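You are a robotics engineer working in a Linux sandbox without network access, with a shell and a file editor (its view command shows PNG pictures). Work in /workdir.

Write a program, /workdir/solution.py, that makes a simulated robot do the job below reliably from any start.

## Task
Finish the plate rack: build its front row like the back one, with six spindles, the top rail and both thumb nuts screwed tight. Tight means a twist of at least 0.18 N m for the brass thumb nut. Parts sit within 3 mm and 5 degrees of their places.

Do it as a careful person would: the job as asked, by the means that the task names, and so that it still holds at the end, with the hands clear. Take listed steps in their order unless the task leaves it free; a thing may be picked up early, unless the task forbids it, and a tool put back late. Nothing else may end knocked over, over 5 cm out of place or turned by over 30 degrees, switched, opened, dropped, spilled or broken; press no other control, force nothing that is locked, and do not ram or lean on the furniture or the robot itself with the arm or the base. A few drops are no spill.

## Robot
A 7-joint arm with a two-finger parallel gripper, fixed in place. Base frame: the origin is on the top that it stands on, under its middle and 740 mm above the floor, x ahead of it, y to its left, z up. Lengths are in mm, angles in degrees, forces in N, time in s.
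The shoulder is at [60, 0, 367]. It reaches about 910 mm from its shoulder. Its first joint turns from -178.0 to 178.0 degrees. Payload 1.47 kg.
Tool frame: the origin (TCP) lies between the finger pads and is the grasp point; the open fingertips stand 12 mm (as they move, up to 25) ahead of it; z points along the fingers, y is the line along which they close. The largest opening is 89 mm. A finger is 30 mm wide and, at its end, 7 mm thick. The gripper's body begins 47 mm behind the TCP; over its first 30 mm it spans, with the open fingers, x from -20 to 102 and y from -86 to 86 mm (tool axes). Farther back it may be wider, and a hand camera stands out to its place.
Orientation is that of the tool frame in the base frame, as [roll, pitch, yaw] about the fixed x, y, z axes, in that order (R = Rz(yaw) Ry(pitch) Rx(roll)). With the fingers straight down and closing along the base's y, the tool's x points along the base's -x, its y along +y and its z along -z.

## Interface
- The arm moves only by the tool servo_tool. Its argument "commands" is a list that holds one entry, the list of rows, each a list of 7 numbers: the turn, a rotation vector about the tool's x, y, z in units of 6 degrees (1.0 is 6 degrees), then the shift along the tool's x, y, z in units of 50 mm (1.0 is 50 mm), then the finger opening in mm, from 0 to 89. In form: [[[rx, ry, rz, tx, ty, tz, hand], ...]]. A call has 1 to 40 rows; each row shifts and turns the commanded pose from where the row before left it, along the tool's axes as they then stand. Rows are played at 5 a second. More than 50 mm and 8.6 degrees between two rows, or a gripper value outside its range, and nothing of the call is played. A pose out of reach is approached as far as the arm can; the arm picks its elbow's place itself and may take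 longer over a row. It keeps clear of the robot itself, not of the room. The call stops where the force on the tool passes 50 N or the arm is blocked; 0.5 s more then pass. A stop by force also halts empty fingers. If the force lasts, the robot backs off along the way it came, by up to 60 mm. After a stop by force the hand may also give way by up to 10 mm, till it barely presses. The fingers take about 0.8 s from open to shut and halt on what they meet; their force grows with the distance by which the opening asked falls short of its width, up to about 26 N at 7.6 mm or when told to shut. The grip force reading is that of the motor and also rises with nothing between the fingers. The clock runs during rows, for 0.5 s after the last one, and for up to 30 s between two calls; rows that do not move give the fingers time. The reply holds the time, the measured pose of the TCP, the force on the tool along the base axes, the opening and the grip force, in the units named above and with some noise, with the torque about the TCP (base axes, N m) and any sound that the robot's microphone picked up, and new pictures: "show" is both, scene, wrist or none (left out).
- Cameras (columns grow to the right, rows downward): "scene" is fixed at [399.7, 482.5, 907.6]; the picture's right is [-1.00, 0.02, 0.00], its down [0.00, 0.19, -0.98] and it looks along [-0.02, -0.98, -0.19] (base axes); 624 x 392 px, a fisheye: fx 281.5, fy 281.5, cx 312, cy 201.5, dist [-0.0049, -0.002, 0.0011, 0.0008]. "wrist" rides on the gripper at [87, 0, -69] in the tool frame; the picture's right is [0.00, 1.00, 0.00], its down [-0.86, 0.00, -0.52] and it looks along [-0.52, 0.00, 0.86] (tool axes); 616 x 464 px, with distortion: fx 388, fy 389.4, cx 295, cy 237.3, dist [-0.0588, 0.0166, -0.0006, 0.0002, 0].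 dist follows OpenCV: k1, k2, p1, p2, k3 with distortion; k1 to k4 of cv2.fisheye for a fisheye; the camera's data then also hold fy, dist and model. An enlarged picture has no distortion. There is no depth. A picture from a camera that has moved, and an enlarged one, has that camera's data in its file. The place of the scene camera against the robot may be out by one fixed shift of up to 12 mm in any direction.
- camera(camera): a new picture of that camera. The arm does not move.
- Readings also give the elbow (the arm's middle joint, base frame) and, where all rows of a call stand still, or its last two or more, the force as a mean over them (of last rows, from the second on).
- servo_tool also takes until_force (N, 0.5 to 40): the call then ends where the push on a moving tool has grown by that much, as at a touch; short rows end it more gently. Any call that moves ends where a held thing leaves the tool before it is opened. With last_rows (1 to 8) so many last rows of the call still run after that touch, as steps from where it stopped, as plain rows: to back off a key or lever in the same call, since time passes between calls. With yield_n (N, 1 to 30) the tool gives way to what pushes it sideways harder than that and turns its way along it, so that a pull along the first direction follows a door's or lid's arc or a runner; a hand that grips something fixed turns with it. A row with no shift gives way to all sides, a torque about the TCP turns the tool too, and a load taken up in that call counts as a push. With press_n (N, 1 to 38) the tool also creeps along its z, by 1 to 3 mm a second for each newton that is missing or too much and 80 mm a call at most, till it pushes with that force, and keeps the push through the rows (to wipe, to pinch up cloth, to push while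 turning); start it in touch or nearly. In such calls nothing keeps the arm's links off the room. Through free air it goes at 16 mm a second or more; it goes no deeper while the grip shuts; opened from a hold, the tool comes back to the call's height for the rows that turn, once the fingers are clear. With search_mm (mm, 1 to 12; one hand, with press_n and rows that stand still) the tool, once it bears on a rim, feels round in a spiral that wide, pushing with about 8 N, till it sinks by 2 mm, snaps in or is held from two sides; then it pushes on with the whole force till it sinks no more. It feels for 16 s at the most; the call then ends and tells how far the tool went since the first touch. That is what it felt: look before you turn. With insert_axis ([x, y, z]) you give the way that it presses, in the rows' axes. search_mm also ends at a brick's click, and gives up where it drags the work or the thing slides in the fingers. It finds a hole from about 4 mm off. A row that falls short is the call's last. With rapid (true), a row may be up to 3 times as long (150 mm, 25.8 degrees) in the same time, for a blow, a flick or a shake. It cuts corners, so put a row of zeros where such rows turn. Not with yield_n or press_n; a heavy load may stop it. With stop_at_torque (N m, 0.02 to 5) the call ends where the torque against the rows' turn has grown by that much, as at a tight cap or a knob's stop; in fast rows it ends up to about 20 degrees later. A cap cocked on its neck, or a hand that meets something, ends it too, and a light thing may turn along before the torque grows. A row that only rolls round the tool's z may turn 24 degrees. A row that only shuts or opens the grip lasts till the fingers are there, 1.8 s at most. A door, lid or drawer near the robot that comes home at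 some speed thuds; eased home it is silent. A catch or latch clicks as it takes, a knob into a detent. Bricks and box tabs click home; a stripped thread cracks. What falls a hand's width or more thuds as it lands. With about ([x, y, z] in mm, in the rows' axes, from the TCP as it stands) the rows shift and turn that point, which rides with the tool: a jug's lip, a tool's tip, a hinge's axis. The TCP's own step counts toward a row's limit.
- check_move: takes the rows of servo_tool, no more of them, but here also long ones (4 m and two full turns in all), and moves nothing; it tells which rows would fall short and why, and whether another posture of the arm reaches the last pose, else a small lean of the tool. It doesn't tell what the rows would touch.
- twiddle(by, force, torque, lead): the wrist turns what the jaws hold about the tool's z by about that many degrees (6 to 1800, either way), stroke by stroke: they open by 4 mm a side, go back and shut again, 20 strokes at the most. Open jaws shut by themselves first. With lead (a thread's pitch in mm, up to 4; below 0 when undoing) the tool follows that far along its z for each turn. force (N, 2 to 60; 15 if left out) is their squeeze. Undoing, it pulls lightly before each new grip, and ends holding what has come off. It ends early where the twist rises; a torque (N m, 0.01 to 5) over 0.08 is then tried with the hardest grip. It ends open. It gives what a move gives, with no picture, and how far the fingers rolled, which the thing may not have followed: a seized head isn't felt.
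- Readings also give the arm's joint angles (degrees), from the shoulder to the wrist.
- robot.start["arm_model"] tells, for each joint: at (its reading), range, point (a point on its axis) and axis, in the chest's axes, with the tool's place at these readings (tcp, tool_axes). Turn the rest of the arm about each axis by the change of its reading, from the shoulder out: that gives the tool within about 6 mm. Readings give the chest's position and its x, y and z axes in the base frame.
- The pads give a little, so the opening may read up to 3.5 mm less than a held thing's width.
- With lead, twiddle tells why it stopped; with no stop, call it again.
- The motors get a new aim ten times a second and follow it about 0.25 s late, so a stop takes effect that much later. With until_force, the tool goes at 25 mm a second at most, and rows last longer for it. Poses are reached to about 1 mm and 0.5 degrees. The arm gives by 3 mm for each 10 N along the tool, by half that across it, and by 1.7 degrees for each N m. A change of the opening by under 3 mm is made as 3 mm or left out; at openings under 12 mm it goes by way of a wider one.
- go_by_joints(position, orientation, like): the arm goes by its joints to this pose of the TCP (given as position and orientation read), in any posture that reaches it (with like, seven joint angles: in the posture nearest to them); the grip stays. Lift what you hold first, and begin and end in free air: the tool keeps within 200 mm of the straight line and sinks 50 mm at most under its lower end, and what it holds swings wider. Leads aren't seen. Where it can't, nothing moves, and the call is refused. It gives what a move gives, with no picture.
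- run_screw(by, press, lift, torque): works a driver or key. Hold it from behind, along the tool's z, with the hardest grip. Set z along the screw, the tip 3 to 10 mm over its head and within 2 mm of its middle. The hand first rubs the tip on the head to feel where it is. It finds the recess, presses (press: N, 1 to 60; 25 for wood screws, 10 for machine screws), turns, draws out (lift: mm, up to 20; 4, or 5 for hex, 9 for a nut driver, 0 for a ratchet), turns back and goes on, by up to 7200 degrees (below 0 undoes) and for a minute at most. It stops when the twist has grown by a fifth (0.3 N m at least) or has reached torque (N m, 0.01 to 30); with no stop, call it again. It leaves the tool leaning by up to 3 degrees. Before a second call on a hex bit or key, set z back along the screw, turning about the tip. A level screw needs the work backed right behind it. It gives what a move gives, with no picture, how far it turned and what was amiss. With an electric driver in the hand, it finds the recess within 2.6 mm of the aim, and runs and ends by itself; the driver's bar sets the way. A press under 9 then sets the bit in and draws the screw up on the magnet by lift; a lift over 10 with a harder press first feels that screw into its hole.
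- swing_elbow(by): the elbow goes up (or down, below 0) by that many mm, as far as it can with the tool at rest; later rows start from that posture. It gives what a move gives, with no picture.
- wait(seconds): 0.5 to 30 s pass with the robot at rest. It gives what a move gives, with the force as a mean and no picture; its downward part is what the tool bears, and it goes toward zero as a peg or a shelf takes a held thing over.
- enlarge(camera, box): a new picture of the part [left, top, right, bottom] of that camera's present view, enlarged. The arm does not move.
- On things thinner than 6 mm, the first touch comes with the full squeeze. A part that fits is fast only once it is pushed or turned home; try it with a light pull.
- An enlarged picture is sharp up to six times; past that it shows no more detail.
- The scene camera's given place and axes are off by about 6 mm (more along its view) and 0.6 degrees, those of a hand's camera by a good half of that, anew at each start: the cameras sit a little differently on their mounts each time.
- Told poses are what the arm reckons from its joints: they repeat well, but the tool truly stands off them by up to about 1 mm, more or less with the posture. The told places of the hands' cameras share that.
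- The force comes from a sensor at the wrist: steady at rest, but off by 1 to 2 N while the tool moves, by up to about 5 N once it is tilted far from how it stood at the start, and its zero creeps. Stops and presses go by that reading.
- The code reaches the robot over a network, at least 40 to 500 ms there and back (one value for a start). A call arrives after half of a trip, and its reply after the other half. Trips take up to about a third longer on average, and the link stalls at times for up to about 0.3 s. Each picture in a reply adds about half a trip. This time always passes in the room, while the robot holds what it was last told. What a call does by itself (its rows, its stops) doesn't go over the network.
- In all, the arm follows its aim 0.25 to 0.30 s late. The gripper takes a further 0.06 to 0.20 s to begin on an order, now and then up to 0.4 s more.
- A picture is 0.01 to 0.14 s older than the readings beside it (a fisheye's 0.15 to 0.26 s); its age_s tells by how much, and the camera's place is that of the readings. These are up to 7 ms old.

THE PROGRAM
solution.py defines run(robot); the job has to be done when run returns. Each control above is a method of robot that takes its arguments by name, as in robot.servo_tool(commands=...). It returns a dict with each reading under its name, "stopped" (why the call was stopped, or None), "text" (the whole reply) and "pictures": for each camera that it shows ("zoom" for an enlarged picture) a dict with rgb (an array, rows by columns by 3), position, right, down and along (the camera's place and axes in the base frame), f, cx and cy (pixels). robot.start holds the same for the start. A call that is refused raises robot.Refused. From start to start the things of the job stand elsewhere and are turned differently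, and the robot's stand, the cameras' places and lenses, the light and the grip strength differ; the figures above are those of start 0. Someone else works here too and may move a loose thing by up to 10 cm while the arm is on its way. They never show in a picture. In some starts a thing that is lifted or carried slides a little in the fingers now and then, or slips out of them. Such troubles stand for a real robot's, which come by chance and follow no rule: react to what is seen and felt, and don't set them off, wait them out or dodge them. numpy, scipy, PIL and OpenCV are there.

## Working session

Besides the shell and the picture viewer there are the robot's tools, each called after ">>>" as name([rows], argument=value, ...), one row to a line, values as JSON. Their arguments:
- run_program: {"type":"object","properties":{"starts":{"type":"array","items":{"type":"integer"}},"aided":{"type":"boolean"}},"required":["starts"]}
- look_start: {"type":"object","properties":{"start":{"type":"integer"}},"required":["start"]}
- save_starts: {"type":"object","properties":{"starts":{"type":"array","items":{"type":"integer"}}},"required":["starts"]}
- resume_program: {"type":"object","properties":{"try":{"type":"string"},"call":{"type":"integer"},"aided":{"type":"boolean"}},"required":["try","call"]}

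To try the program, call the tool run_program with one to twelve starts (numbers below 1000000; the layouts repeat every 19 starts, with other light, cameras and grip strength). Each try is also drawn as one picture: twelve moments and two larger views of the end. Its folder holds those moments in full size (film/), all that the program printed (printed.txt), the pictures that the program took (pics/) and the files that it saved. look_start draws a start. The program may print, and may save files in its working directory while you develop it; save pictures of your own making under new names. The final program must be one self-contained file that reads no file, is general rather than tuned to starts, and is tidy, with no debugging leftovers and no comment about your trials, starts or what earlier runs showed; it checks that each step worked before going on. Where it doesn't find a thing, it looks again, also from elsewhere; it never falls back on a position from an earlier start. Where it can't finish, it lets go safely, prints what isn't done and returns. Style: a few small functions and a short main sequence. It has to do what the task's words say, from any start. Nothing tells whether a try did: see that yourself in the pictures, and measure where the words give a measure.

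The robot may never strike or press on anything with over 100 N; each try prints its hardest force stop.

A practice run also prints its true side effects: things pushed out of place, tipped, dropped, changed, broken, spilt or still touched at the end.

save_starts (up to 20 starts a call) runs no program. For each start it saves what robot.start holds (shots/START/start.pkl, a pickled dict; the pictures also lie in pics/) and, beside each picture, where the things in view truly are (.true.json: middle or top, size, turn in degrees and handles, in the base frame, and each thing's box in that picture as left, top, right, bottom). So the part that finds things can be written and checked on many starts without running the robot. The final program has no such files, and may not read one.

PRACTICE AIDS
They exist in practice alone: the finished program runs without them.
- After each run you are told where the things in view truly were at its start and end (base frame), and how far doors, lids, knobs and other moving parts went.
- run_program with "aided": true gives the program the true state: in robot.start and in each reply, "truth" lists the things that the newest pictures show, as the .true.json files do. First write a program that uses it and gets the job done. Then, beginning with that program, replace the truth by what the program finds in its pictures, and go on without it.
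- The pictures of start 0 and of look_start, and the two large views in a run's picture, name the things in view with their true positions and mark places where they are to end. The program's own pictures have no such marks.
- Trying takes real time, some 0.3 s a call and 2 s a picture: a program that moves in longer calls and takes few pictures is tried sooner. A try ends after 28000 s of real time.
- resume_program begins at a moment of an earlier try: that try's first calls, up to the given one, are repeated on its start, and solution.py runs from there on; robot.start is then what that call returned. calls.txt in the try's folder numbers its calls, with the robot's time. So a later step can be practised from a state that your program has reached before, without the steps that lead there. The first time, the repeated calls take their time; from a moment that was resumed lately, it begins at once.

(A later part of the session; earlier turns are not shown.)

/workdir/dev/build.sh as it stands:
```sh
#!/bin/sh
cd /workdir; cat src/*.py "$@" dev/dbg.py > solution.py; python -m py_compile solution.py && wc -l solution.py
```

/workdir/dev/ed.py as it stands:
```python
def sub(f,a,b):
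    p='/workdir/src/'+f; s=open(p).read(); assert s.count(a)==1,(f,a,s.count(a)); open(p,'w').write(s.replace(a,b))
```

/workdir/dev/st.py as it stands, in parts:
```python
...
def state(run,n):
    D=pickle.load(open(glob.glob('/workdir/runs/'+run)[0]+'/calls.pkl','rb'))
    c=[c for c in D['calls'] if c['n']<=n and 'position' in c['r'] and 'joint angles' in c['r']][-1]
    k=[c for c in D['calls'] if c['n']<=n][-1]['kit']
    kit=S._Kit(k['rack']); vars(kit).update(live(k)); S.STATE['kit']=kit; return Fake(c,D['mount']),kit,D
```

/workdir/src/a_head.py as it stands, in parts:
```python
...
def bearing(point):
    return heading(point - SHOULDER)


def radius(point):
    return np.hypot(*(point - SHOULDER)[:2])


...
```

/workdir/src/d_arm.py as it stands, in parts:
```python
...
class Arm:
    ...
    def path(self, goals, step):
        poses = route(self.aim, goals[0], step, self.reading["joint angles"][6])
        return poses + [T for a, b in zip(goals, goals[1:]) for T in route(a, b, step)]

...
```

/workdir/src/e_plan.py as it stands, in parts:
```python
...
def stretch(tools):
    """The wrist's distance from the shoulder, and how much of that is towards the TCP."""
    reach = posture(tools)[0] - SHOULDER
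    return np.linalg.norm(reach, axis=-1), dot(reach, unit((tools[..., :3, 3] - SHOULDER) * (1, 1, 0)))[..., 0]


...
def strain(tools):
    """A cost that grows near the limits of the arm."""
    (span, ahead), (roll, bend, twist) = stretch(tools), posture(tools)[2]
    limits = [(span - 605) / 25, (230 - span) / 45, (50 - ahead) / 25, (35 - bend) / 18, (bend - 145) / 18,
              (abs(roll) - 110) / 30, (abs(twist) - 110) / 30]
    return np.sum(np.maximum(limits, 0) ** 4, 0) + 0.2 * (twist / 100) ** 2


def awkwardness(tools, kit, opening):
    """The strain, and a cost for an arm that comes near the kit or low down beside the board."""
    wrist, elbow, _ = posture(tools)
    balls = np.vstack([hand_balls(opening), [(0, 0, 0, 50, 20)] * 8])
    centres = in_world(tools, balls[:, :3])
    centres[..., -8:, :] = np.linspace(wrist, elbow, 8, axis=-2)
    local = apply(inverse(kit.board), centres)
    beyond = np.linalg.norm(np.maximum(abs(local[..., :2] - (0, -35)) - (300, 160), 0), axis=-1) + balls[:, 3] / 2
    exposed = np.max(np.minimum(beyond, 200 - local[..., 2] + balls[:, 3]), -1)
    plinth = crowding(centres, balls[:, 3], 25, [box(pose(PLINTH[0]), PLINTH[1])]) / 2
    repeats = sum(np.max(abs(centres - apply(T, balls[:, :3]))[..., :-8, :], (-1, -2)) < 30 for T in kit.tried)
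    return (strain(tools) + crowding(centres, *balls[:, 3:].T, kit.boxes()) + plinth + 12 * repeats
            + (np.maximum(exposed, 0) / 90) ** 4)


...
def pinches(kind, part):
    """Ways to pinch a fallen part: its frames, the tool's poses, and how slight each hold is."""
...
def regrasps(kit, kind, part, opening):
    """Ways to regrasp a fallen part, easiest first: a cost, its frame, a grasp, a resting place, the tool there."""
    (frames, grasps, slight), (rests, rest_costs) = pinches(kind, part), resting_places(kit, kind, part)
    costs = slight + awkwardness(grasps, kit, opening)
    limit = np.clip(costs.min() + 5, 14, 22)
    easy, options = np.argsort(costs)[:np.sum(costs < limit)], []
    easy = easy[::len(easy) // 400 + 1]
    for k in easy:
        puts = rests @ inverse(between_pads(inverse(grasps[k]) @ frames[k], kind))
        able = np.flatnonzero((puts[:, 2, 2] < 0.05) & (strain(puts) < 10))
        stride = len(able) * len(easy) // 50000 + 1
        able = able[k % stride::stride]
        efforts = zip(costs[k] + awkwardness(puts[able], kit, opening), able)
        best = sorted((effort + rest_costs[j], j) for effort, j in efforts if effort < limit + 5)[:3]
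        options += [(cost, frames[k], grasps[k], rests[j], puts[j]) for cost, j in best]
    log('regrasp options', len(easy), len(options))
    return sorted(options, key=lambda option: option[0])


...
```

```bash
cd /workdir; cat src/b_vision.py; cat dev/droplib.py
```

```text
# ---------------------------------------------------------------- pictures

class View:
    """A picture of the hand camera, with the camera's corrected pose."""

    def __init__(self, picture, told, correction, opening=np.inf):
        self.rgb = picture["rgb"].astype(np.float32)
        self.light = np.log(self.rgb @ np.float32([0.5, 0.4, 0.1]) + 12)
        self.tint = np.log(cv2.GaussianBlur(self.rgb, (0, 0), 0.7) + 12)
        self.smooth = cv2.GaussianBlur(self.tint, (0, 0), 0.7)
        self.focal = np.array([picture["f"], picture.get("fy", picture["f"])])
        self.centre = np.array([picture["cx"], picture["cy"]])
        self.dist = np.array(picture.get("dist", np.zeros(5)), float)
        self.told, self.opening = told, opening
        self.pose = told @ correction
        self.covered = np.zeros(self.light.shape, np.uint8)

    @property
    def eye(self):
        return self.pose[:3, 3]

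    def project(self, points):
        local = (np.asarray(points, float) - self.eye) @ self.pose[:3, :3]
        x, y = np.moveaxis(np.clip(local[..., :2] / np.maximum(local[..., 2:], 1e-3), -2, 2), -1, 0)
        k1, k2, p1, p2, k3 = self.dist
        r2 = x * x + y * y
        gain = 1 + r2 * (k1 + r2 * (k2 + r2 * k3))
        bent = np.stack([x * gain + 2 * p1 * x * y + p2 * (r2 + 2 * x * x),
                         y * gain + 2 * p2 * x * y + p1 * (r2 + 2 * y * y)], -1)
        return bent * self.focal + self.centre

    def rays(self, pixels):
        bent = (np.reshape(pixels, (-1, 1, 2)) - self.centre) / self.focal
        flat = cv2.undistortPoints(bent, np.eye(3), self.dist).reshape(-1, 2)
        return np.column_stack([flat, np.ones(len(flat))]) @ self.pose[:3, :3].T

    def at_height(self, pixels, z):
        rays = self.rays(pixels)
        return self.eye + rays * ((z - self.eye[2]) / np.minimum(rays[:, 2:], -0.01))

    def scale(self, points):
        """Pixels for each mm at these points."""
        return self.focal[0] / np.maximum((points - self.eye) @ self.pose[:3, 2], 1.0)

    def contains(self, pixels):
        """Whether pixels lie in the picture, clear of the fingers and of what is covered."""
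        x, y = np.moveaxis((pixels - self.centre) / self.focal, -1, 0)
        inside = np.all((pixels > 2) & (pixels < np.array(self.light.shape[::-1]) - 3), -1)
        columns, rows = np.moveaxis(pixels.astype(int) * inside[..., None], -1, 0)
        beside = abs(x) - self.opening / 250
        return inside & (self.covered[rows, columns] == 0) & ((y < 0.1) | (beside < 0) | (beside > 0.05 + 0.8 * y))

    def cover(self, boxes, level):
        """Leaves out of the picture what the boxes hide of things that lie below a level."""
        for middle, half in boxes:
            corners = apply(middle, (half + 1) * list(product((-1, 1), repeat=3)))
            if corners[:, 2].max() > level:
                corners[:, 2] = np.maximum(corners[:, 2], level)
                cv2.fillConvexPoly(self.covered, cv2.convexHull(self.project(corners).astype(np.int32)), 1)

    def sample(self, layer, points):
        return read(layer, self.project(points))


def read(layer, pixels):
    """The values of an image at a two-dimensional array of pixels."""
    return cv2.remap(layer, pixels.astype(np.float32), None, cv2.INTER_LINEAR,
                     borderMode=cv2.BORDER_REPLICATE)


def grid(xs, ys, z=0.0):
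    x, y = np.meshgrid(xs, ys)
    return np.stack([x, y, np.full(x.shape, float(z))], -1)


def peaks(score, spacing, floor):
    """The indices of the local maxima of an array, best first."""
    found = np.argwhere((score == ndimage.maximum_filter(score, spacing)) & (score > floor))
    return found[np.argsort(-score[tuple(found.T)])]


def stand_out(layer, inside, around):
    """How much higher a layer is under one mask than under another, at each place."""
    return cv2.filter2D(layer, -1, np.float32(inside / inside.sum() - around / around.sum()))


# ---------------------------------------------------------------- round marks: holes and dowel ends

def blobs(view, sign):
    """Pixels and radii of the dark (sign -1) or light (sign 1) round spots in a picture."""
    sigmas = 2 * 1.3 ** np.arange(8)
    roundness = []
    for sigma in sigmas:
        smooth = cv2.GaussianBlur(-sign * view.light, (0, 0), sigma)
        xx, yy, xy = (cv2.Sobel(smooth, -1, *order) / 4 for order in ((2, 0), (0, 2), (1, 1)))
        roundness.append(sigma ** 2 * ((xx + yy) / 2 - np.hypot((xx - yy) / 2, xy)))
    found = peaks(np.array(roundness), (5, 7, 7), 0.05)[:120]
    return found[:, :0:-1].astype(float), 1.41 * sigmas[found[:, 0]]


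def level_rows(view, pixels, radii):
    """The two ends of every level row of six spots that has the spindles' spacing and size."""
    rays = view.rays(pixels)
    drop = np.maximum(-rays[:, 2], 0.05)
    spots, sizes = rays[:, :2] / drop[:, None], radii / view.focal[0] / drop
    a, b = np.triu_indices(len(spots), 1)
    depth = np.ptp(ROW) / np.maximum(np.linalg.norm(spots[a] - spots[b], axis=1), 1e-6)
    between = spots[a, None] + np.linspace(0.2, 0.8, 4)[:, None] * (spots[b] - spots[a])[:, None]
    misses = cKDTree(spots).query(between)[0] * depth[:, None]
    good = (((misses < 3).sum(1) >= 3) & (depth > 90) & (depth < 900)
            & (abs(sizes[a] * depth - 6.5) < 3.5) & (abs(sizes[b] * depth - 6.5) < 3.5))
    return [[view.eye + d * np.append(spots[k], -1) for k in (i, j)]
            for i, j, d in zip(a[good], b[good], depth[good])]


def spot_rack(view):
    """The likeliest pose of the rack in a picture, and how many of its twelve marks agree."""
    kinds = [(marks, *blobs(view, sign)) for marks, sign in ((HOLES, -1), (DOWELS, 1))]
    kinds = [kind for kind in kinds if len(kind[1]) >= 5]

    def agreement(rack):
        total = 0.0
        for marks, pixels, _ in kinds:
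            marks = apply(rack, marks)
            misses = cKDTree(view.at_height(pixels, marks[0, 2])).query(marks)[0]
            total += np.maximum(0, 1 - (misses / 12) ** 2).sum()
        return total

    guesses = [upright((a + b) / 2, heading(b - a) + flip) @ pose(-marks.mean(0))
               for marks, pixels, radii in kinds
               for a, b in level_rows(view, pixels, radii) for flip in (0, 180)]
    return max(((g, agreement(g)) for g in guesses), key=lambda g: g[1], default=(None, 0.0))


def find_disc(view, near, size, sign, reach):
    """The middle of a level dark or light disc of radius size within reach of a point, or None."""
    step = 0.5
    span = np.arange(-int((reach + 1.6 * size) / step), int((reach + 1.6 * size) / step) + 1) * step
    patch = grid(span, span)
    away = np.linalg.norm(patch, axis=-1)
    score = stand_out(sign * view.sample(view.light, near + patch), away < 0.9 * size,
                      (away > 1.1 * size) & (away < 1.45 * size))
    middle = near + patch.reshape(-1, 3)[np.argmax(np.where(away <= reach, score, -9))]
    spokes, radii = circle(1.0, count=40)[0], np.linspace(0.55, 1.45, 37) * size
    terms = np.column_stack([spokes[:, :2], np.ones(len(spokes))])
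    for _ in range(2):
        profiles = sign * view.sample(view.light, middle + spokes[:, None] * radii[:, None])
        fall = -ndimage.gaussian_filter1d(profiles, 2, order=1, mode="nearest")
        steepest = np.maximum(fall - 0.6 * fall.max(1, keepdims=True), 1e-9)
        rim, weight = steepest @ radii / steepest.sum(1), np.ones(len(spokes))
        for _ in range(5):
            dx, dy, found_size = np.linalg.lstsq(terms * weight[:, None], rim * weight, rcond=None)[0]
            error = rim - terms @ (dx, dy, found_size)
            weight = 1 / np.hypot(1, error / 0.25)
        middle = middle + (dx, dy, 0)
    clear = (abs(error) < 0.7) & (profiles[:, :8].mean(1) - profiles[:, -8:].mean(1) > 0.2)
    whole = view.contains(view.project(middle + size * spokes)).all()
    return middle if whole and clear.mean() > 0.8 and abs(found_size / size - 1) < 0.2 else None


def sighting(view, rack):
    """A view, the rack's marks that it shows near their places, and their pixels."""
    pairs = [(mark, find_disc(view, apply(rack, mark), size, sign, 8))
             for marks, size, sign in ((HOLES, 6.0, -1), (DOWELS, 5.4, 1)) for mark in marks]
    pairs = np.reshape([pair for pair in pairs if pair[1] is not None], (-1, 2, 3))
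    return view, pairs[:, 0], view.project(pairs[:, 1])


def calibrate(sightings, correction, rack, freedom):
    """The camera's correction and the rack's pose that fit the sightings best, and the misfit.

    freedom is how far the camera and the rack's height may be off."""
    def unpack(x):
        return correction @ pose(x[:3], x[3:6]), rack @ upright((*x[7:9], x[6]), x[9])

    def misfit(x):
        correction, placed = unpack(x)
        errors = [x[:7] * (1, 1, 1, 1, 1, 1, 0.1) / freedom]
        for view, marks, pixels in sightings:
            view.pose = view.told @ correction
            points = apply(placed, marks)
            errors.append(((view.project(points) - pixels) / view.scale(points)[:, None]).ravel())
        return np.concatenate(errors)

    best = least_squares(misfit, np.zeros(10), loss="soft_l1", f_scale=0.3)
    return *unpack(best.x), np.median(abs(best.fun[7:]))


# ---------------------------------------------------------------- outlines of the parts
# An outline is a pair of arrays in the part's frame: points, and the directions along it there.

def circle(size, centre=(0, 0, 0), count=24, towards=0.0, arc=360.0):
    angles = np.radians(towards + arc * ((np.arange(count) + 0.5) / count - 0.5))
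    spokes = np.column_stack([np.cos(angles), np.sin(angles), np.zeros(count)])
    return centre + size * spokes, np.cross(UP, spokes)


def line(start, end, count):
    return np.linspace(start, end, count), np.tile(unit(np.subtract(end, start, dtype=float)), (count, 1))


def joined(*outlines):
    return tuple(np.concatenate(arrays) for arrays in zip(*outlines))


def rectangle(length, width, z, counts):
    corners = np.array([(x * length / 2, y * width / 2, z) for x, y in ((-1, -1), (1, -1), (1, 1), (-1, 1))])
    return joined(*(line(a + 2 * unit(b - a), b - 2 * unit(b - a), count)
                    for a, b, count in zip(corners, np.roll(corners, -1, 0), 2 * counts)))


def flanks(eye, size, low, high, count):
    """The two edges of an upright cylinder as they are seen from eye."""
    side = size * unit(np.cross(UP, eye))
    return joined(*(line(s * side + UP * low, s * side + UP * high, count) for s in (-1, 1)))


def across(view, poses, outline):
    """The pixels of an outline at each of the poses, and steps of one mm across it there."""
    points = in_world(poses, outline[0])
    pixels = view.project(points)
    tangent = unit(view.project(in_world(poses, outline[0] + 0.1 * outline[1])) - pixels)
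    return pixels, tangent[..., ::-1] * (1, -1) * view.scale(points)[..., None]


def edge_support(view, poses, outline, width):
    """For each pose, from 0 to 1: how clearly the picture has edges along the outline, within width."""
    support = []
    for batch in np.array_split(poses, len(poses) // 4000 + 1):
        pixels, steps = across(view, batch, outline)
        over, along = (np.linalg.norm(read(view.smooth, pixels + step) - read(view.smooth, pixels - step), axis=-1)
                       for step in (width * steps, width * steps[..., ::-1] * (1, -1)))
        support.append(np.mean(np.maximum(over - along, 0) / (over + 0.08) * view.contains(pixels), -1))
    return np.concatenate(support)


def nearest_edges(view, T, outline, reach):
    """For each point of an outline: the pixel of the clearest edge nearby, the way across, a weight."""
    (pixels,), (steps,) = across(view, T[None], outline)
    offsets = np.linspace(-1.5 * reach, 1.5 * reach, 61)
    profiles = read(view.rgb, pixels[:, None] + steps[:, None] * offsets[:, None])
    blur = max(2.0, 0.6 / (view.scale(apply(T, outline[0].mean(0))) * (offsets[1] - offsets[0])))
    slope = np.linalg.norm(ndimage.gaussian_filter1d(profiles, blur, 1, order=1, mode="nearest"), axis=-1)
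    best = np.argmax(slope * np.exp(-0.5 * (offsets / reach) ** 2), 1)[:, None]
    height = np.take_along_axis(slope, best, 1)
    crest = np.maximum(slope - 0.7 * height, 1e-9) * (abs(np.arange(61) - best) <= 2 * blur)
    contrast = 2.5 * blur * height[:, 0] / (2 * profiles.mean((1, 2)) + 40)
    weight = contrast ** 2 / (contrast ** 2 + 0.06 ** 2) * view.contains(pixels)
    found = pixels + steps * (crest @ offsets / crest.sum(1))[:, None]
    return found, steps / (np.sum(steps ** 2, 1, keepdims=True) + 1e-9), weight


def fit_outline(views, shape, guess, freedom, reach=1.5):
    """The pose near guess at which shape(eye) lies on the pictures' edges, and the share that does.

    freedom tells how far the part may be off along and about each of its own axes."""
    outlines = [shape(apply(inverse(guess), view.eye)) for view in views]
    x = np.zeros(6)

    def placed(x):
        return guess @ pose(*(x * freedom).reshape(2, 3))

    def gaps(x, edges):
        return np.concatenate([np.sum((view.project(apply(placed(x), outline[0])) - found) * way, 1)
                               for view, outline, (found, way, _) in zip(views, outlines, edges)])

    for within in (reach, 0.6 * reach, 0.4 * reach):
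        edges = [nearest_edges(view, placed(x), outline, within) for view, outline in zip(views, outlines)]
        weight = np.concatenate([edge[2] for edge in edges])
        for _ in range(4):
            gap = gaps(x, edges)
            slopes = np.column_stack([(gaps(x + d, edges) - gap) / 0.01 for d in 0.01 * np.eye(6)])
            trust = weight / (1 + (gap / (0.3 * within)) ** 2) / 0.4 ** 2
            x = x - np.linalg.solve(slopes.T * trust @ slopes + np.eye(6), slopes.T * trust @ gap + x)
    seen = sum(view.contains(view.project(apply(placed(x), o[0]))).sum() for view, o in zip(views, outlines))
    return placed(x), np.sum(weight * (abs(gaps(x, edges)) < 0.3 * reach)) / max(seen, 20)


def refit(views, shape, guess, others, freedom, reach=2.0):
    """As fit_outline, but where that fits poorly it also tries the likeliest of some other poses."""
    best, share = fit_outline(views, shape, guess, freedom, reach)
    if share > 0.75:
        return best, share
    support = sum(edge_support(view, others, shape(apply(inverse(guess), view.eye)), 1.0) for view in views)
    ends, fits = in_world(others, shape(UP)[0][::10]), [(best, share, 0.12)]
    for _ in range(6):
        k = np.argmax(support)
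        fits.append((*fit_outline(views, shape, others[k], freedom, reach), 0.0))
        support[abs(ends - ends[k]).max((1, 2)) < 5] = 0
    return max(fits, key=lambda fit: fit[1] + fit[2])[:2]


from st import *
cases,racks=pickle.load(open('/workdir/dev/drops.pkl','rb'))
def planted(c,layout):
    k=live(c['kit']); kit=S._Kit(k['rack']); vars(kit).update(k); S.STATE['kit']=kit
    M=racks[layout]@inverse(kit.rack)
    kit.rack,kit.board,kit.suspect=M@kit.rack,M@kit.board,M@kit.suspect; kit.surveyed=kit.rack
    kit.holders=[M@T for T in kit.holders]; kit.loose=[(a,M@T) for a,T in kit.loose]; kit.fallen=[]; kit.tried=[]
    arm=Fake(c,c['mount']); part=kit.suspect
    arm.aim=overhead(kit,viewpoint(arm,part[:3,3],340,90,-25)); arm.reading=dict(arm.reading); arm.reading['joint angles']=[0]*6+[float(posture(arm.aim)[2][2])]
    return arm,kit,getattr(S,c['kind']),part
def describe(kit,kind,part):
    return (*apply(inverse(kit.rack),middle_of(kind,part)[:3,3]).round().astype(int).tolist(),round(90-elevation(part[:3,2])))
def plan(arm,kit,kind,part):
    goal=kit.rack@{Nut:pose((POST*np.sign((inverse(kit.rack)@part)[0,3]),FRONT,STUD_TIP-NUT_LEAD_IN)),Spindle:pose((63,FRONT,4)),Rail:pose((0,FRONT,160))}[kind]
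    if elevation(part[:3,2])>(55 if kind is Rail else 82) and choose_grasp(arm,kit,kind,part,goal) is not None: return 'take'
    arm.opening=kind.size[1]+{Rail:4,Nut:8,Spindle:11}[kind]
    try: choose_regrasp(arm,kit,kind,part); return 'regrasp '+S.LOG[-1].split('regrasp')[1].split()[0]+'*'*('step [ 0.  0. 20.]' not in S.LOG[-1].replace('-0.',' 0.'))
    except Trouble: return 'FAIL'
_slow=S.crowding
def fast(centres,radii,room,boxes):
    if centres.ndim<3 or centres[...,0,0].size<30: return _slow(centres,radii,room,boxes)
    shape=centres.shape[:-2]; C=np.ascontiguousarray(centres.reshape(-1,*centres.shape[-2:]).transpose(1,2,0),np.float32)
    n=C.shape[0]; radii=np.broadcast_to(radii,n); room=np.broadcast_to(room,n); lo,hi=C.min(2),C.max(2); mid,rad=(lo+hi)/2,(hi-lo)/2
    worst=np.zeros(C.shape[2],np.float32)
    for M,half in boxes:
        Rm=M[:3,:3]; g=np.linalg.norm(np.maximum(abs((mid-M[:3,3])@Rm)-half-rad@abs(Rm),0),axis=1)-radii
        k=np.flatnonzero(g<room)
        if not len(k): continue
        o=np.matmul(np.float32(Rm.T),C[k]); o-=np.float32(Rm.T@M[:3,3])[:,None]; np.abs(o,out=o); o-=np.float32(half)[:,None]; np.maximum(o,0,out=o); o*=o
        d=np.sqrt(o[:,0]+o[:,1]+o[:,2]); d-=np.float32(radii[k])[:,None]; d/=np.float32(room[k])[:,None]
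        np.maximum(worst,1-d.min(0),out=worst)
    return (10*worst.astype(float)**4).reshape(shape)
S.crowding=fast
```

```bash
cd /workdir; ls -la --time-style=full-iso runs/088_start324 runs/088_start324/film | head -40; ls -la --time-style=full-iso runs/088_start324/pics | awk '{print $7,$9}' | grep png | sed -n '1p;60,200p' | awk 'NR%3==1'; awk '{d=$2-p; p=$2; if (d>12) print $0, d}' runs/088_start324/calls.txt
```

```text
runs/088_start324:
total 1516
drwxr-xr-x   4 agent agent    4096 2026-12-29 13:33:07.172875244 +0000 .
drwxr-xr-x 336 agent agent   12288 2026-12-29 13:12:18.632931314 +0000 ..
-rw-r--r--   1 agent agent   13805 1970-01-01 00:00:00.000000000 +0000 calls.txt
drwxr-xr-x   2 agent agent    4096 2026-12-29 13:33:02.616875449 +0000 film
-rw-r--r--   1 agent agent 1394137 1970-01-01 00:00:00.000000000 +0000 film.png
drwxr-xr-x   2 agent agent   12288 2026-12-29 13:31:55.318157719 +0000 pics
-rw-r--r--   1 agent agent     173 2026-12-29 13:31:15.032880280 +0000 printed.txt
-rw-r--r--   1 agent agent   98877 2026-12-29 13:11:51.022045377 +0000 solution.py

runs/088_start324/film:
total 3284
drwxr-xr-x 2 agent agent   4096 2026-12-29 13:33:02.616875449 +0000 .
drwxr-xr-x 4 agent agent   4096 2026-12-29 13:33:07.172875244 +0000 ..
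-rw-r--r-- 1 agent agent 287851 1970-01-01 00:00:00.000000000 +0000 00_0s.png
-rw-r--r-- 1 agent agent 274694 1970-01-01 00:00:00.000000000 +0000 01_43s.png
-rw-r--r-- 1 agent agent 274766 1970-01-01 00:00:00.000000000 +0000 02_89s.png
-rw-r--r-- 1 agent agent 274185 1970-01-01 00:00:00.000000000 +0000 03_115s.png
-rw-r--r-- 1 agent agent 273847 1970-01-01 00:00:00.000000000 +0000 04_161s.png
-rw-r--r-- 1 agent agent 274639 1970-01-01 00:00:00.000000000 +0000 05_231s.png
-rw-r--r-- 1 agent agent 274616 1970-01-01 00:00:00.000000000 +0000 06_322s.png
-rw-r--r-- 1 agent agent 274099 1970-01-01 00:00:00.000000000 +0000 07_444s.png
-rw-r--r-- 1 agent agent 275330 1970-01-01 00:00:00.000000000 +0000 08_622s.png
-rw-r--r-- 1 agent agent 274638 1970-01-01 00:00:00.000000000 +0000 09_816s.png
-rw-r--r-- 1 agent agent 274960 1970-01-01 00:00:00.000000000 +0000 10_961s.png
-rw-r--r-- 1 agent agent 288716 1970-01-01 00:00:00.000000000 +0000 11_1087s.png
00:00:00.000000000 000_scene.png
00:00:00.000000000 222_zoom.png
00:00:00.000000000 228_zoom.png
00:00:00.000000000 234_zoom.png
00:00:00.000000000 254_wrist.png
00:00:00.000000000 267_zoom.png
00:00:00.000000000 274_zoom.png
00:00:00.000000000 279_zoom.png
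00:00:00.000000000 301_wrist.png
00:00:00.000000000 314_zoom.png
00:00:00.000000000 320_zoom.png
00:00:00.000000000 325_zoom.png
00:00:00.000000000 341_wrist.png
00:00:00.000000000 352_wrist.png
00:00:00.000000000 375_wrist.png
00:00:00.000000000 400_wrist.png
00:00:00.000000000 424_wrist.png
00:00:00.000000000 435_wrist.png
00:00:00.000000000 448_zoom.png
00:00:00.000000000 465_wrist.png
00:00:00.000000000 479_zoom.png
00:00:00.000000000 524_wrist.png
00:00:00.000000000 534_wrist.png
00:00:00.000000000 544_zoom.png
00:00:00.000000000 555_zoom.png
00:00:00.000000000 565_wrist.png
00:00:00.000000000 578_wrist.png
00:00:00.000000000 590_zoom.png
00:00:00.000000000 604_wrist.png
00:00:00.000000000 615_wrist.png
00:00:00.000000000 627_zoom.png
00:00:00.000000000 646_wrist.png
00:00:00.000000000 656_wrist.png
00:00:00.000000000 668_zoom.png
00:00:00.000000000 681_zoom.png
413 566.7 s check_move 12.8
451 686.5 s twiddle 62.7
457 760.3 s twiddle 63
463 786.0 s twiddle 14.9
465 815.9 s twiddle 28.4
```

```bash
cd /workdir; for s in 323 325 326 327 328 329 330 331 332 333 334; do echo -n "$s: "; tail -1 runs/088_start$s/calls.txt | tr '\n' ' '; awk '{d=$2-p; p=$2; if (d>25) n++} END {print "gaps>25:", n+0}' runs/088_start$s/calls.txt; ls -la --time-style=full-iso runs/088_start$s/calls.txt | awk '{print "   ",$7}'; done; cat dev/st.py; dmesg 2>/dev/null | tail -5; ulimit -a
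```

```text
323: 838 1946.6 s servo_tool gaps>25: 6
    00:00:00.000000000
325: 586 1174.5 s servo_tool gaps>25: 6
    00:00:00.000000000
326: 2091 3372.5 s servo_tool gaps>25: 2
    00:00:00.000000000
327: 659 1331.3 s servo_tool gaps>25: 5
    00:00:00.000000000
328: 1054 1533.2 s servo_tool gaps>25: 4
    00:00:00.000000000
329: 1013 1626.5 s servo_tool gaps>25: 2
    00:00:00.000000000
330: 2610 4741.9 s servo_tool gaps>25: 3
    00:00:00.000000000
331: 945 1902.6 s servo_tool gaps>25: 5
    00:00:00.000000000
332: 759 1477.1 s servo_tool gaps>25: 6
    00:00:00.000000000
333: 2540 3945.1 s servo_tool gaps>25: 2
    00:00:00.000000000
334: 733 1319.7 s servo_tool gaps>25: 5
    00:00:00.000000000
"""offline planning on a recorded state, with the present sources"""
import sys,pickle,glob,time,types,numpy as np
S=types.ModuleType('S'); src=''.join(open(f).read() for f in sorted(glob.glob('/workdir/src/*.py'))+['/workdir/dev/dbg.py'])
open('/tmp/cur.py','w').write(src); exec(compile(src,'/tmp/cur.py','exec'),S.__dict__)
globals().update({k:v for k,v in vars(S).items() if not k.startswith('__')})
def live(v):
    if isinstance(v,str) and v[:1]=='@': return getattr(S,v[1:])
    if isinstance(v,(list,tuple)): return type(v)(live(x) for x in v)
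    if isinstance(v,dict): return {live(a):live(b) for a,b in v.items()}
    return v
class Fake(S._Arm):
    def __init__(s,c,mount):
        s.reading=c['r']; s.aim=s.tool; s.mount=mount; s.opening=89; s.correction=np.eye(4); s.load=None
    def grip(s,o): s.opening=o
    def can_reach(s,goals):
        P=np.array(s.path(goals,45)); sp,ah=stretch(P); r,b,t=posture(P)[2]
        return sp.max()<640 and sp.min()>140 and b.min()>5 and b.max()<175
def state(run,n):
    D=pickle.load(open(glob.glob('/workdir/runs/'+run)[0]+'/calls.pkl','rb'))
    c=[c for c in D['calls'] if c['n']<=n and 'position' in c['r'] and 'joint angles' in c['r']][-1]
    k=[c for c in D['calls'] if c['n']<=n][-1]['kit']
    kit=S._Kit(k['rack']); vars(kit).update(live(k)); S.STATE['kit']=kit; return Fake(c,D['mount']),kit,D
real-time non-blocking time  (microseconds, -R) unlimited
core file size              (blocks, -c) 0
data seg size               (kbytes, -d) unlimited
scheduling priority                 (-e) 0
file size                   (blocks, -f) unlimited
pending signals                     (-i) 15873
max locked memory           (kbytes, -l) 8192
max memory size             (kbytes, -m) unlimited
open files                          (-n) 20000
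pipe size                (512 bytes, -p) 8
POSIX message queues         (bytes, -q) 819200
real-time priority                  (-r) 0
stack size                  (kbytes, -s) 8192
cpu time                   (seconds, -t) unlimited
max user processes                  (-u) 15873
virtual memory              (kbytes, -v) unlimited
file locks                          (-x) unlimited
```

```bash
cd /workdir; for s in 324 325; do echo == $s; grep -cE 'camera|enlarge' runs/088_start$s/calls.txt; ls runs/088_start$s/pics/*.png | wc -l; grep -E 'camera|enlarge' runs/088_start$s/calls.txt | tail -34 | awk '{printf "%s:%s ",$1,substr($4,1,1)}'; echo; ls runs/088_start$s/pics | grep png | tail -34 | tr '\n' ' '; echo; done; sed -n '466,600p' runs/088_start324/calls.txt | awk '{printf "%s %s %s | ",$1,$2,$4}'; head -3 runs/088_start324/calls.txt
```

```text
== 324
159
161
495:e 498:e 501:e 505:e 508:e 511:e 515:c 519:c 523:c 527:c 531:e 535:e 539:e 542:e 550:c 552:c 555:c 559:c 563:c 567:c 571:e 575:e 579:e 583:e 593:c 596:c 599:c 603:c 607:c 611:c 615:e 619:e 623:e 627:e 
544_zoom.png 548_zoom.png 551_zoom.png 555_zoom.png 558_zoom.png 561_zoom.png 565_wrist.png 569_wrist.png 573_wrist.png 578_wrist.png 582_zoom.png 586_zoom.png 590_zoom.png 593_zoom.png 602_wrist.png 604_wrist.png 607_wrist.png 611_wrist.png 615_wrist.png 619_wrist.png 623_zoom.png 627_zoom.png 631_zoom.png 635_zoom.png 646_wrist.png 649_wrist.png 652_wrist.png 656_wrist.png 660_wrist.png 664_wrist.png 668_zoom.png 673_zoom.png 677_zoom.png 681_zoom.png 
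== 325
134
136
341:c 348:c 354:c 373:c 375:c 378:c 382:c 385:c 388:c 391:e 395:e 399:e 403:e 413:c 421:e 422:e 431:e 457:c 464:c 483:c 485:c 488:c 491:c 494:c 497:c 500:e 503:e 506:e 509:e 539:c 546:e 547:e 556:e 581:c 
382_wrist.png 390_wrist.png 396_wrist.png 416_wrist.png 418_wrist.png 422_wrist.png 426_wrist.png 429_wrist.png 432_wrist.png 435_zoom.png 439_zoom.png 444_zoom.png 448_zoom.png 459_wrist.png 467_zoom.png 468_zoom.png 477_zoom.png 507_wrist.png 514_wrist.png 534_wrist.png 536_wrist.png 539_wrist.png 542_wrist.png 545_wrist.png 548_wrist.png 551_zoom.png 554_zoom.png 557_zoom.png 560_zoom.png 592_wrist.png 599_zoom.png 600_zoom.png 610_zoom.png 638_wrist.png 
466 816.2 check_move | 467 816.4 check_move | 468 816.6 check_move | 469 816.8 check_move | 470 818.7 servo_tool | 471 821.1 servo_tool | 472 821.2 camera | 473 822.0 check_move | 474 824.7 servo_tool | 475 824.9 camera | 476 825.2 check_move | 477 829.5 servo_tool | 478 830.5 swing_elbow | 479 830.7 camera | 480 831.1 check_move | 481 835.2 servo_tool | 482 835.4 camera | 483 835.7 check_move | 484 839.8 servo_tool | 485 840.0 camera | 486 841.5 check_move | 487 846.3 servo_tool | 488 846.4 enlarge | 489 846.9 check_move | 490 851.0 servo_tool | 491 852.0 swing_elbow | 492 852.2 enlarge | 493 852.5 check_move | 494 856.2 servo_tool | 495 856.4 enlarge | 496 856.7 check_move | 497 860.4 servo_tool | 498 860.6 enlarge | 499 864.2 check_move | 500 868.6 servo_tool | 501 868.8 enlarge | 502 869.0 check_move | 503 873.2 servo_tool | 504 874.7 swing_elbow | 505 874.8 enlarge | 506 875.1 check_move | 507 879.1 servo_tool | 508 879.3 enlarge | 509 879.6 check_move | 510 883.5 servo_tool | 511 883.7 enlarge | 512 887.2 check_move | 513 892.1 servo_tool | 514 893.3 swing_elbow | 515 893.5 camera | 516 893.8 check_move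 | 517 898.1 servo_tool | 518 899.3 swing_elbow | 519 899.5 camera | 520 899.8 check_move | 521 903.5 servo_tool | 522 904.8 swing_elbow | 523 905.0 camera | 524 905.4 check_move | 525 909.1 servo_tool | 526 910.4 swing_elbow | 527 910.6 camera | 528 912.6 check_move | 529 917.1 servo_tool | 530 918.2 swing_elbow | 531 918.4 enlarge | 532 918.8 check_move | 533 923.1 servo_tool | 534 924.1 swing_elbow | 535 924.3 enlarge | 536 924.6 check_move | 537 928.1 servo_tool | 538 929.9 swing_elbow | 539 930.1 enlarge | 540 930.5 check_move | 541 934.0 servo_tool | 542 934.2 enlarge | 543 942.0 servo_tool | 544 953.6 check_move | 545 953.8 check_move | 546 953.9 check_move | 547 954.1 check_move | 548 956.1 servo_tool | 549 960.6 servo_tool | 550 960.8 camera | 551 962.5 servo_tool | 552 962.7 camera | 553 963.2 check_move | 554 965.4 servo_tool | 555 965.5 camera | 556 965.9 check_move | 557 970.4 servo_tool | 558 971.4 swing_elbow | 559 971.6 camera | 560 971.9 check_move | 561 975.4 servo_tool | 562 977.2 swing_elbow | 563 977.4 camera | 564 977.7 check_move | 565 981.2 servo_tool | 566 982.2 swing_elbow | 567 982.4 camera | 568 983.7 check_move | 569 988.0 servo_tool | 570 989.2 swing_elbow | 571 989.4 enlarge | 572 989.7 check_move | 573 994.0 servo_tool | 574 995.3 swing_elbow | 575 995.4 enlarge | 576 995.8 check_move | 577 999.3 servo_tool | 578 1000.6 swing_elbow | 579 1000.8 enlarge | 580 1001.1 check_move | 581 1004.6 servo_tool | 582 1005.6 swing_elbow | 583 1005.9 enlarge | 584 1013.1 servo_tool | 585 1024.1 check_move | 586 1024.2 check_move | 587 1024.4 check_move | 588 1024.6 check_move | 589 1026.5 servo_tool | 590 1027.6 swing_elbow | 591 1032.1 servo_tool | 592 1033.5 swing_elbow | 593 1033.6 camera | 594 1035.5 servo_tool | 595 1036.7 swing_elbow | 596 1036.9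 camera | 597 1037.5 check_move | 598 1039.6 servo_tool | 599 1039.8 camera | 600 1040.2 check_move | 1 1.5 s servo_tool
2 7.6 s servo_tool
3 8.7 s swing_elbow
```

```bash
cd /workdir/dev; cat ed.py; python - <<'EOF'
import sys; sys.path.insert(0,'/workdir/dev')
from ed import *
sub('e_plan.py', """    costs = slight + awkwardness(grasps, kit, opening)
""", """    batches = np.array_split(grasps, len(grasps) // 200 + 1)
    costs = slight + np.concatenate([awkwardness(batch, kit, opening) for batch in batches])
""")
EOF
OMP_NUM_THREADS=1 python t150.py
```

```text
def sub(f,a,b):
    p='/workdir/src/'+f; s=open(p).read(); assert s.count(a)==1,(f,a,s.count(a)); open(p,'w').write(s.replace(a,b))
110 101
(-280, -97, 12, 48) 38880 810 10.2 189 MB
(277, -181, 8, 0) 38880 258 9.5 196 MB
(202, -72, 9, 180) 38880 132 7.8 196 MB
(-204, -155, 8, 0) 38880 1032 11.9 197 MB
```

```bash
cd /workdir; grep -n -E 'DROP|TROUBLE|fallen|regrasp|search|confirm thumb|held thumb|lowered thumb' runs/088_start329/log.txt | cut -c1-230 | head -40; cat runs/088_start329/printed.txt
```

```text
29:[164 199s] TROUBLE the spindle does not sit in its place [-105.  -60.  226.] [('rail', [-0.0, -154.0, 19.0], 0, 0), ('nut', [-240.0, -149.0, 8.0], 0, 0), ('nut', [240.0, -150.0, 8.0], 0, 0)]
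74:[388 472s] DROP thumb nut [-136.  -67.  241.]
75:[389 474s] TROUBLE the fingers are empty [-136.  -67.  240.] [('rail', [-0.0, -60.0, 169.0], 0, 0), ('nut', [-171.0, -92.0, 222.0], -2, 0), ('nut', [240.0, -150.0, 8.0], 0, 0)]
80:[415 500s] search thumb nut [-136.  -67.    0.] 4 [[-147.0, 60.0, 186.0], [-147.0, 57.0, 196.0]]
81:[428 519s] search thumb nut [-220.  -50.    0.] 4 [[-147.0, 58.0, 186.0], [-147.0, 60.0, 196.0]]
82:[442 539s] search thumb nut [220. -50.   0.] 4 [[147.0, 60.0, 196.0], [147.0, 60.0, 186.0], [241.0, -151.0, 9.0], [240.0, -148.0, 17.0]]
83:[454 556s] fallen thumb nut 0.83 1.45 tilt 0.0 true-seen [-0.5  0.3  0.1] tilt 0
85:[468 582s] search thumb nut [ -0. -50.   0.] 4 [[240.0, -151.0, 9.0], [237.0, -148.0, 17.0], [-146.0, 60.0, 186.0], [148.0, 58.0, 186.0]]
86:[481 602s] fallen thumb nut 0.0 0.06 tilt 180.0 true-seen [-298.3  -35.7  213.1] tilt 0
88:[494 626s] search thumb nut [-220. -230.    0.] 4 [[-212.0, -422.0, -5.0], [-212.0, -419.0, 2.0], [-214.0, -416.0, 9.0]]
89:[507 645s] fallen thumb nut 0.67 1.22 tilt 180.0 true-seen [331.5 -41.9 227.5] tilt 0
91:[508 651s] regrasp options 0 0
92:[508 651s] TROUBLE the fallen thumb nut is out of reach [-226. -360.  245.] [('rail', [-1.0, -61.0, 169.0], 0, 0), ('nut', [-172.0, -92.0, 222.0], -2, 0), ('nut', [240.0, -151.0, 8.0], 0, 0)]
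99:[534 702s] held thumb nut 0.85 [ 0.3 -0.  -0.2] [ 0.   0.4 -0. ] true-seen [-19.5  28.4   1.4] tilt 0
101:[538 708s] lowered thumb nut True 0.4 [-0.6, 0.0, 0.7]
102:[541 711s] confirm thumb nut 0.95 [-0.2 -0.5  0.1] true-seen [-31.4  25.3  30. ] tilt 0
109:[582 922s] search thumb nut [ 240. -150.    0.] 4 []
110:[596 942s] search thumb nut [-220.  -50.    0.] 4 [[-146.0, -60.0, 186.0], [-147.0, 59.0, 186.0], [-149.0, -60.0, 196.0], [-148.0, 60.0, 196.0]]
111:[610 961s] search thumb nut [220. -50.   0.] 4 [[148.0, 59.0, 196.0], [148.0, 61.0, 186.0]]
112:[624 981s] search thumb nut [ -0. -50.   0.] 4 [[-145.0, -59.0, 196.0], [-148.0, -59.0, 186.0], [-147.0, 61.0, 186.0], [148.0, 59.0, 186.0]]
113:[637 1001s] fallen thumb nut 0.0 0.07 tilt 180.0 true-seen [-298.1  -35.4  213.3] tilt 0
115:[649 1023s] search thumb nut [-220. -230.    0.] 4 [[-146.0, -60.0, 186.0], [-149.0, -61.0, 196.0], [-212.0, -422.0, -5.0], [-214.0, -419.0, 2.0]]
116:[663 1043s] fallen thumb nut 0.68 1.24 tilt 180.0 true-seen [331.5 -42.  227.9] tilt 0
118:[664 1050s] regrasp options 0 0
119:[664 1050s] TROUBLE the fallen thumb nut is out of reach [-227. -360.  245.] [('rail', [-0.0, -60.0, 169.0], 0, 0), ('nut', [-171.0, -92.0, 222.0], -2, 0), ('nut', [240.0, -150.0, 8.0], 0, 0)]
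124:[689 1086s] search thumb nut [-212. -423.    0.] 4 [[-212.0, -423.0, -5.0], [-212.0, -423.0, 2.0], [-214.0, -423.0, 9.0], [-214.0, -423.0, 17.0]]
125:[702 1105s] fallen thumb nut 0.68 1.24 tilt 180.0 true-seen [331.5 -41.8 227.9] tilt 0
127:[703 1112s] regrasp options 0 0
128:[703 1112s] TROUBLE the fallen thumb nut is out of reach [-227. -362.  246.] [('rail', [-0.0, -60.0, 169.0], 0, 0), ('nut', [-171.0, -92.0, 222.0], -2, 0), ('nut', [240.0, -150.0, 8.0], 0, 0)]
133:[728 1151s] search thumb nut [-212. -423.    0.] 4 [[-212.0, -423.0, -5.0], [-212.0, -423.0, 2.0], [-214.0, -423.0, 9.0], [-214.0, -423.0, 17.0]]
134:[741 1169s] fallen thumb nut 0.68 1.24 tilt 180.0 true-seen [331.7 -41.9 227.8] tilt 0
136:[742 1176s] regrasp options 0 0
137:[742 1176s] TROUBLE the fallen thumb nut is out of reach [-227. -362.  245.] [('rail', [-1.0, -60.0, 169.0], 0, 0), ('nut', [-171.0, -92.0, 222.0], -2, 0), ('nut', [240.0, -150.0, 8.0], 0, 0)]
142:[765 1214s] search thumb nut [-212. -424.    0.] 4 [[-212.0, -424.0, -5.0], [-212.0, -424.0, 2.0], [-214.0, -424.0, 9.0], [-214.0, -424.0, 17.0]]
143:[779 1234s] fallen thumb nut 0.7 1.26 tilt 180.0 true-seen [331.5 -41.8 227.5] tilt 0
145:[780 1240s] regrasp options 0 0
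146:[780 1240s] TROUBLE the fallen thumb nut is out of reach [-228. -362.  245.] [('rail', [-1.0, -61.0, 169.0], 0, 0), ('nut', [-172.0, -92.0, 222.0], -2, 0), ('nut', [240.0, -151.0, 8.0], 0, 0)]
151:[804 1279s] search thumb nut [-212. -423.    0.] 4 [[-212.0, -423.0, -5.0], [-212.0, -423.0, 2.0], [-214.0, -423.0, 9.0], [-214.0, -423.0, 17.0]]
152:[816 1296s] fallen thumb nut 0.68 1.23 tilt 180.0 true-seen [331.6 -41.9 228.1] tilt 0
154:[817 1304s] regrasp options 0 0
Trouble: the spindle does not sit in its place.
Trouble: the fingers are empty.
Trouble: the fallen thumb nut is out of reach.
Trouble: the fallen thumb nut is out of reach.
Trouble: the fallen thumb nut is out of reach.
Trouble: the fallen thumb nut is out of reach.
Trouble: the fallen thumb nut is out of reach.
Trouble: the fallen thumb nut is out of reach.
Trouble: the fallen thumb nut is out of reach.
Trouble: the fallen thumb nut is out of reach.
Trouble: the fallen thumb nut is out of reach.
Trouble: the fallen thumb nut is out of reach.
Trouble: the fallen thumb nut is out of reach.
Stopped, because 10 attempts failed. Not done: putting on the second nut, tightening the second nut, the last look at the rack.
end 1013 1626.5
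```

View /workdir/runs/088_start329/film.png

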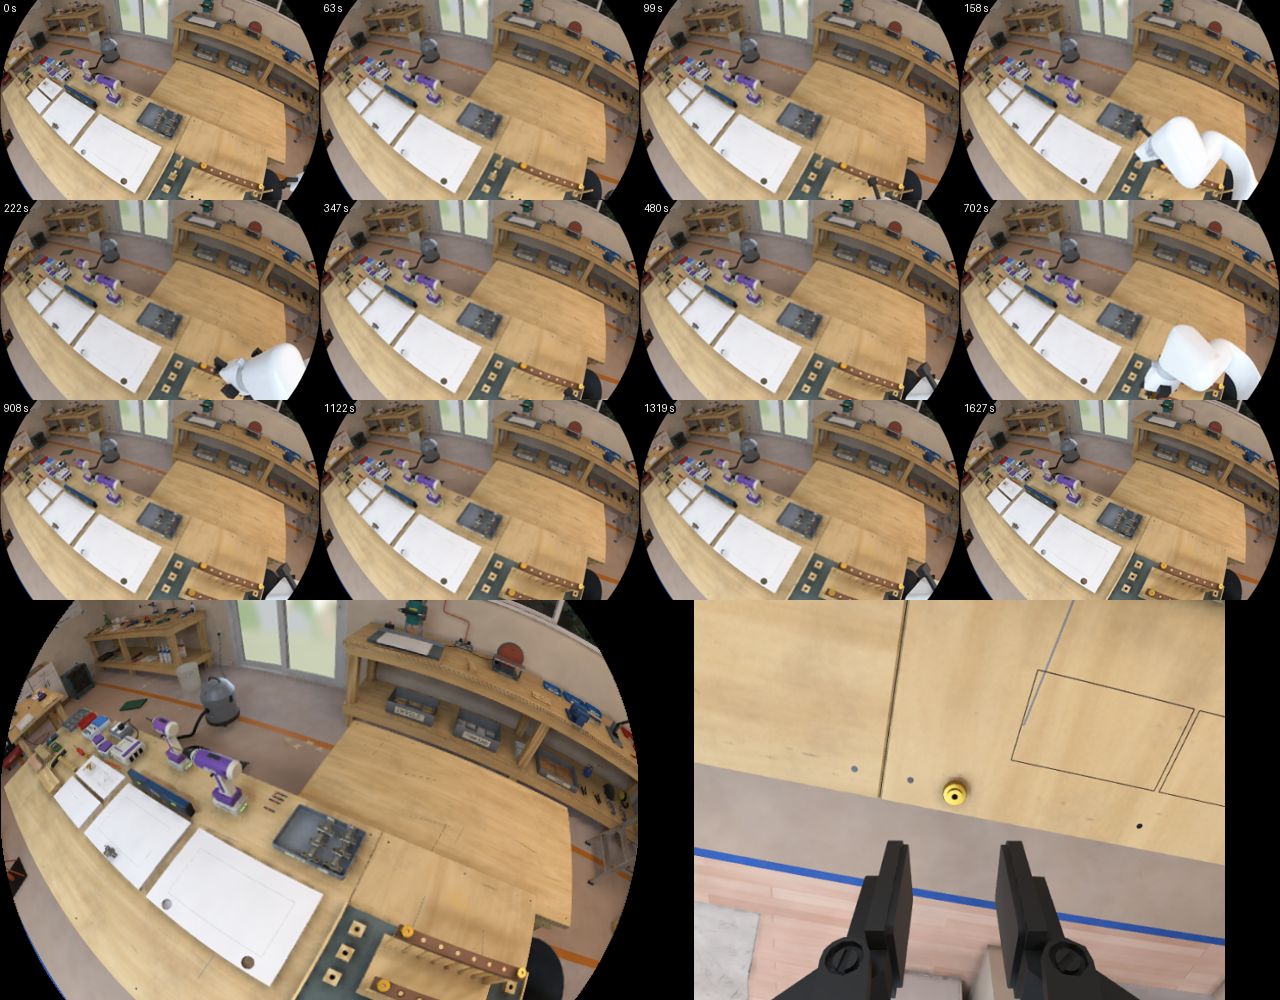

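```bash
cd /workdir/dev; cat > t151.py <<'EOF'
from st import *
arm,kit,D=state('088_start329',703)
part=kit.suspect
print(part[:3,3].round(), radius(part[:3,3]).round(), bearing(part[:3,3]).round())
frames,grasps,slight=pinches(Nut,part)
c=np.concatenate([awkwardness(b,kit,33) for b in np.array_split(grasps,200)])
k=np.argmin(c+slight); print(c[k],slight[k],strain(grasps[k]),stretch(grasps[k]))
s=strain(grasps); print(s.min())
EOF
OMP_NUM_THREADS=1 python t151.py
```

```text
[-73. 620.  16.] 634.0 102.0
29.555726724522554 4.777777777862186 0.0004532890473385485 (np.float64(565.1158754853042), array(557.8))
3.089354676403483e-05
```

```bash
cd /workdir/dev; python - <<'EOF'
import sys; sys.path.insert(0,'/workdir/dev')
from ed import *
sub('e_plan.py', '''    """The strain, and a cost for an arm that comes near the kit or low down beside the board."""''',
 '''    """The strain, and a cost for an arm that comes near the kit or low down far from the board and the part."""''')
sub('e_plan.py', """    beyond = np.linalg.norm(np.maximum(abs(local[..., :2] - (0, -35)) - (300, 160), 0), axis=-1) + balls[:, 3] / 2
""", """    gaps = [np.maximum(abs(local[..., :2] - (0, -35)) - (300, 160), 0), (centres - kit.suspect[:3, 3])[..., :2]]
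    beyond = np.linalg.norm(gaps, axis=-1).min(0) + balls[:, 3] / 2
""")
EOF
OMP_NUM_THREADS=1 python t151.py; cat resume.py; sed -n '660,668p' ../runs/088_start329/calls.txt
```

```text
[-73. 620.  16.] 634.0 102.0
2.812301279635508 1.7777777778621853 0.000453289189234589 (np.float64(565.6051024593415), array(557.8))
3.089354676403483e-05
"""usage: resume.py run call 'statements' -> builds a solution.py that goes on from that call"""
import sys,pickle,base64,subprocess,glob
run=glob.glob('/workdir/runs/'+sys.argv[1])[0]; D=pickle.load(open(run+'/calls.pkl','rb')); n=int(sys.argv[2])
c=[c for c in D['calls'] if c['n']==n][0]
blob=base64.b64encode(pickle.dumps((c.get('kit') or D['kit'],D['correction'],D['mount']))).decode()
body=''.join('    '+l+'\n' for l in sys.argv[3].split('\n'))
open('/workdir/dev/_resume.py','w').write(f'\n\ndef run(robot):\n    arm, kit = restore(robot, "{blob}")\n{body}')
subprocess.run(['/workdir/dev/build.sh',*sys.argv[4:],'dev/_resume.py']); print(run,c['who'],c['name'])
660 1038.7 s check_move
661 1042.1 s servo_tool
662 1043.1 s swing_elbow
663 1043.2 s enlarge
664 1049.9 s servo_tool
665 1057.8 s check_move
666 1057.9 s check_move
667 1058.0 s check_move
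668 1058.1 s check_move
```

```bash
cd /workdir; python dev/resume.py '088_start329' 670 'persist(arm, kit, rise)
persist(arm, kit, put_on_top, Nut, pose((POST, FRONT, STUD_TIP - NUT_LEAD_IN)))
persist(arm, kit, rise)
persist(arm, kit, screw_down)
persist(arm, kit, rise)'; sed -n '668,676p' runs/088_start329/calls.txt; tail -12 dev/_resume.py | cut -c1-150
```

```text
1988 solution.py
/workdir/runs/088_start329 ['level_elbow', 'persist'] swing_elbow
668 1058.1 s check_move
669 1059.9 s servo_tool
670 1060.9 s swing_elbow
671 1064.8 s servo_tool
672 1065.8 s swing_elbow
673 1065.9 s camera
674 1067.6 s servo_tool
675 1068.8 s swing_elbow
676 1068.8 s camera


def run(robot):
    arm, kit = restore(robot, "gASV7hMAAAAAAAB9lCiMBHJhY2uUjBZudW1weS5fY29yZS5tdWx0aWFycmF5lIwMX3JlY29uc3RydWN0lJOUjAVudW1weZSMB25kYXJyYXmUk5RLAIWUQwF
    persist(arm, kit, rise)
    persist(arm, kit, put_on_top, Nut, pose((POST, FRONT, STUD_TIP - NUT_LEAD_IN)))
    persist(arm, kit, rise)
    persist(arm, kit, screw_down)
    persist(arm, kit, rise)
```

>>> resume_program(try="088_start329", call=670)

```text
start 329: the program ran to its end; ended at 1758 s after 285 calls; force stops 0; side effects: none; picture: runs/089_start329/film.png
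truly, at the start (base frame, mm): plate rack middle [351.0, 406.0, 111.0], turned -90.0 degrees; maple spindle middle [277.0, 646.0, 100.0], turned -90.0 degrees; maple spindle middle [347.0, 646.0, 100.0], turned -90.0 degrees; maple spindle middle [417.0, 646.0, 100.0], turned -90.0 degrees; maple spindle middle [274.0, 166.0, 100.0], turned -90.0 degrees; maple spindle middle [344.0, 166.0, 100.0], turned -90.0 degrees; maple spindle middle [414.0, 166.0, 100.0], turned -90.0 degrees; walnut top rail middle [196.0, 407.0, 33.0], turned -90.0 degrees; brass thumb nut middle [202.0, 647.0, 22.0], turned -90.0 degrees; brass thumb nut middle [199.0, 167.0, 22.0], turned -90.0 degrees; plate rack kit board middle [316.0, 406.0, 19.0], turned -90.0 degrees
truly, at the end (base frame, mm): plate rack middle [350.0, 404.0, 111.0], turned -90.0 degrees; maple spindle middle [290.0, 468.0, 104.0], turned -120.0 degrees; maple spindle middle [290.0, 426.0, 104.0], turned -118.0 degrees; maple spindle middle [290.0, 510.0, 104.0], turned -105.0 degrees; maple spindle middle [289.0, 342.0, 104.0], turned -90.0 degrees; maple spindle middle [289.0, 384.0, 104.0], turned -76.0 degrees; maple spindle middle [289.0, 300.0, 104.0], turned -76.0 degrees; walnut top rail middle [289.0, 405.0, 183.0], turned -90.0 degrees; brass thumb nut middle [289.0, 258.0, 200.0], turned 151.0 degrees; brass thumb nut middle [290.0, 552.0, 200.0], turned -88.0 degrees; plate rack kit board middle [316.0, 406.0, 19.0], turned -90.0 degrees
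Trouble: the fingers are empty.
end 283 1758.1
```

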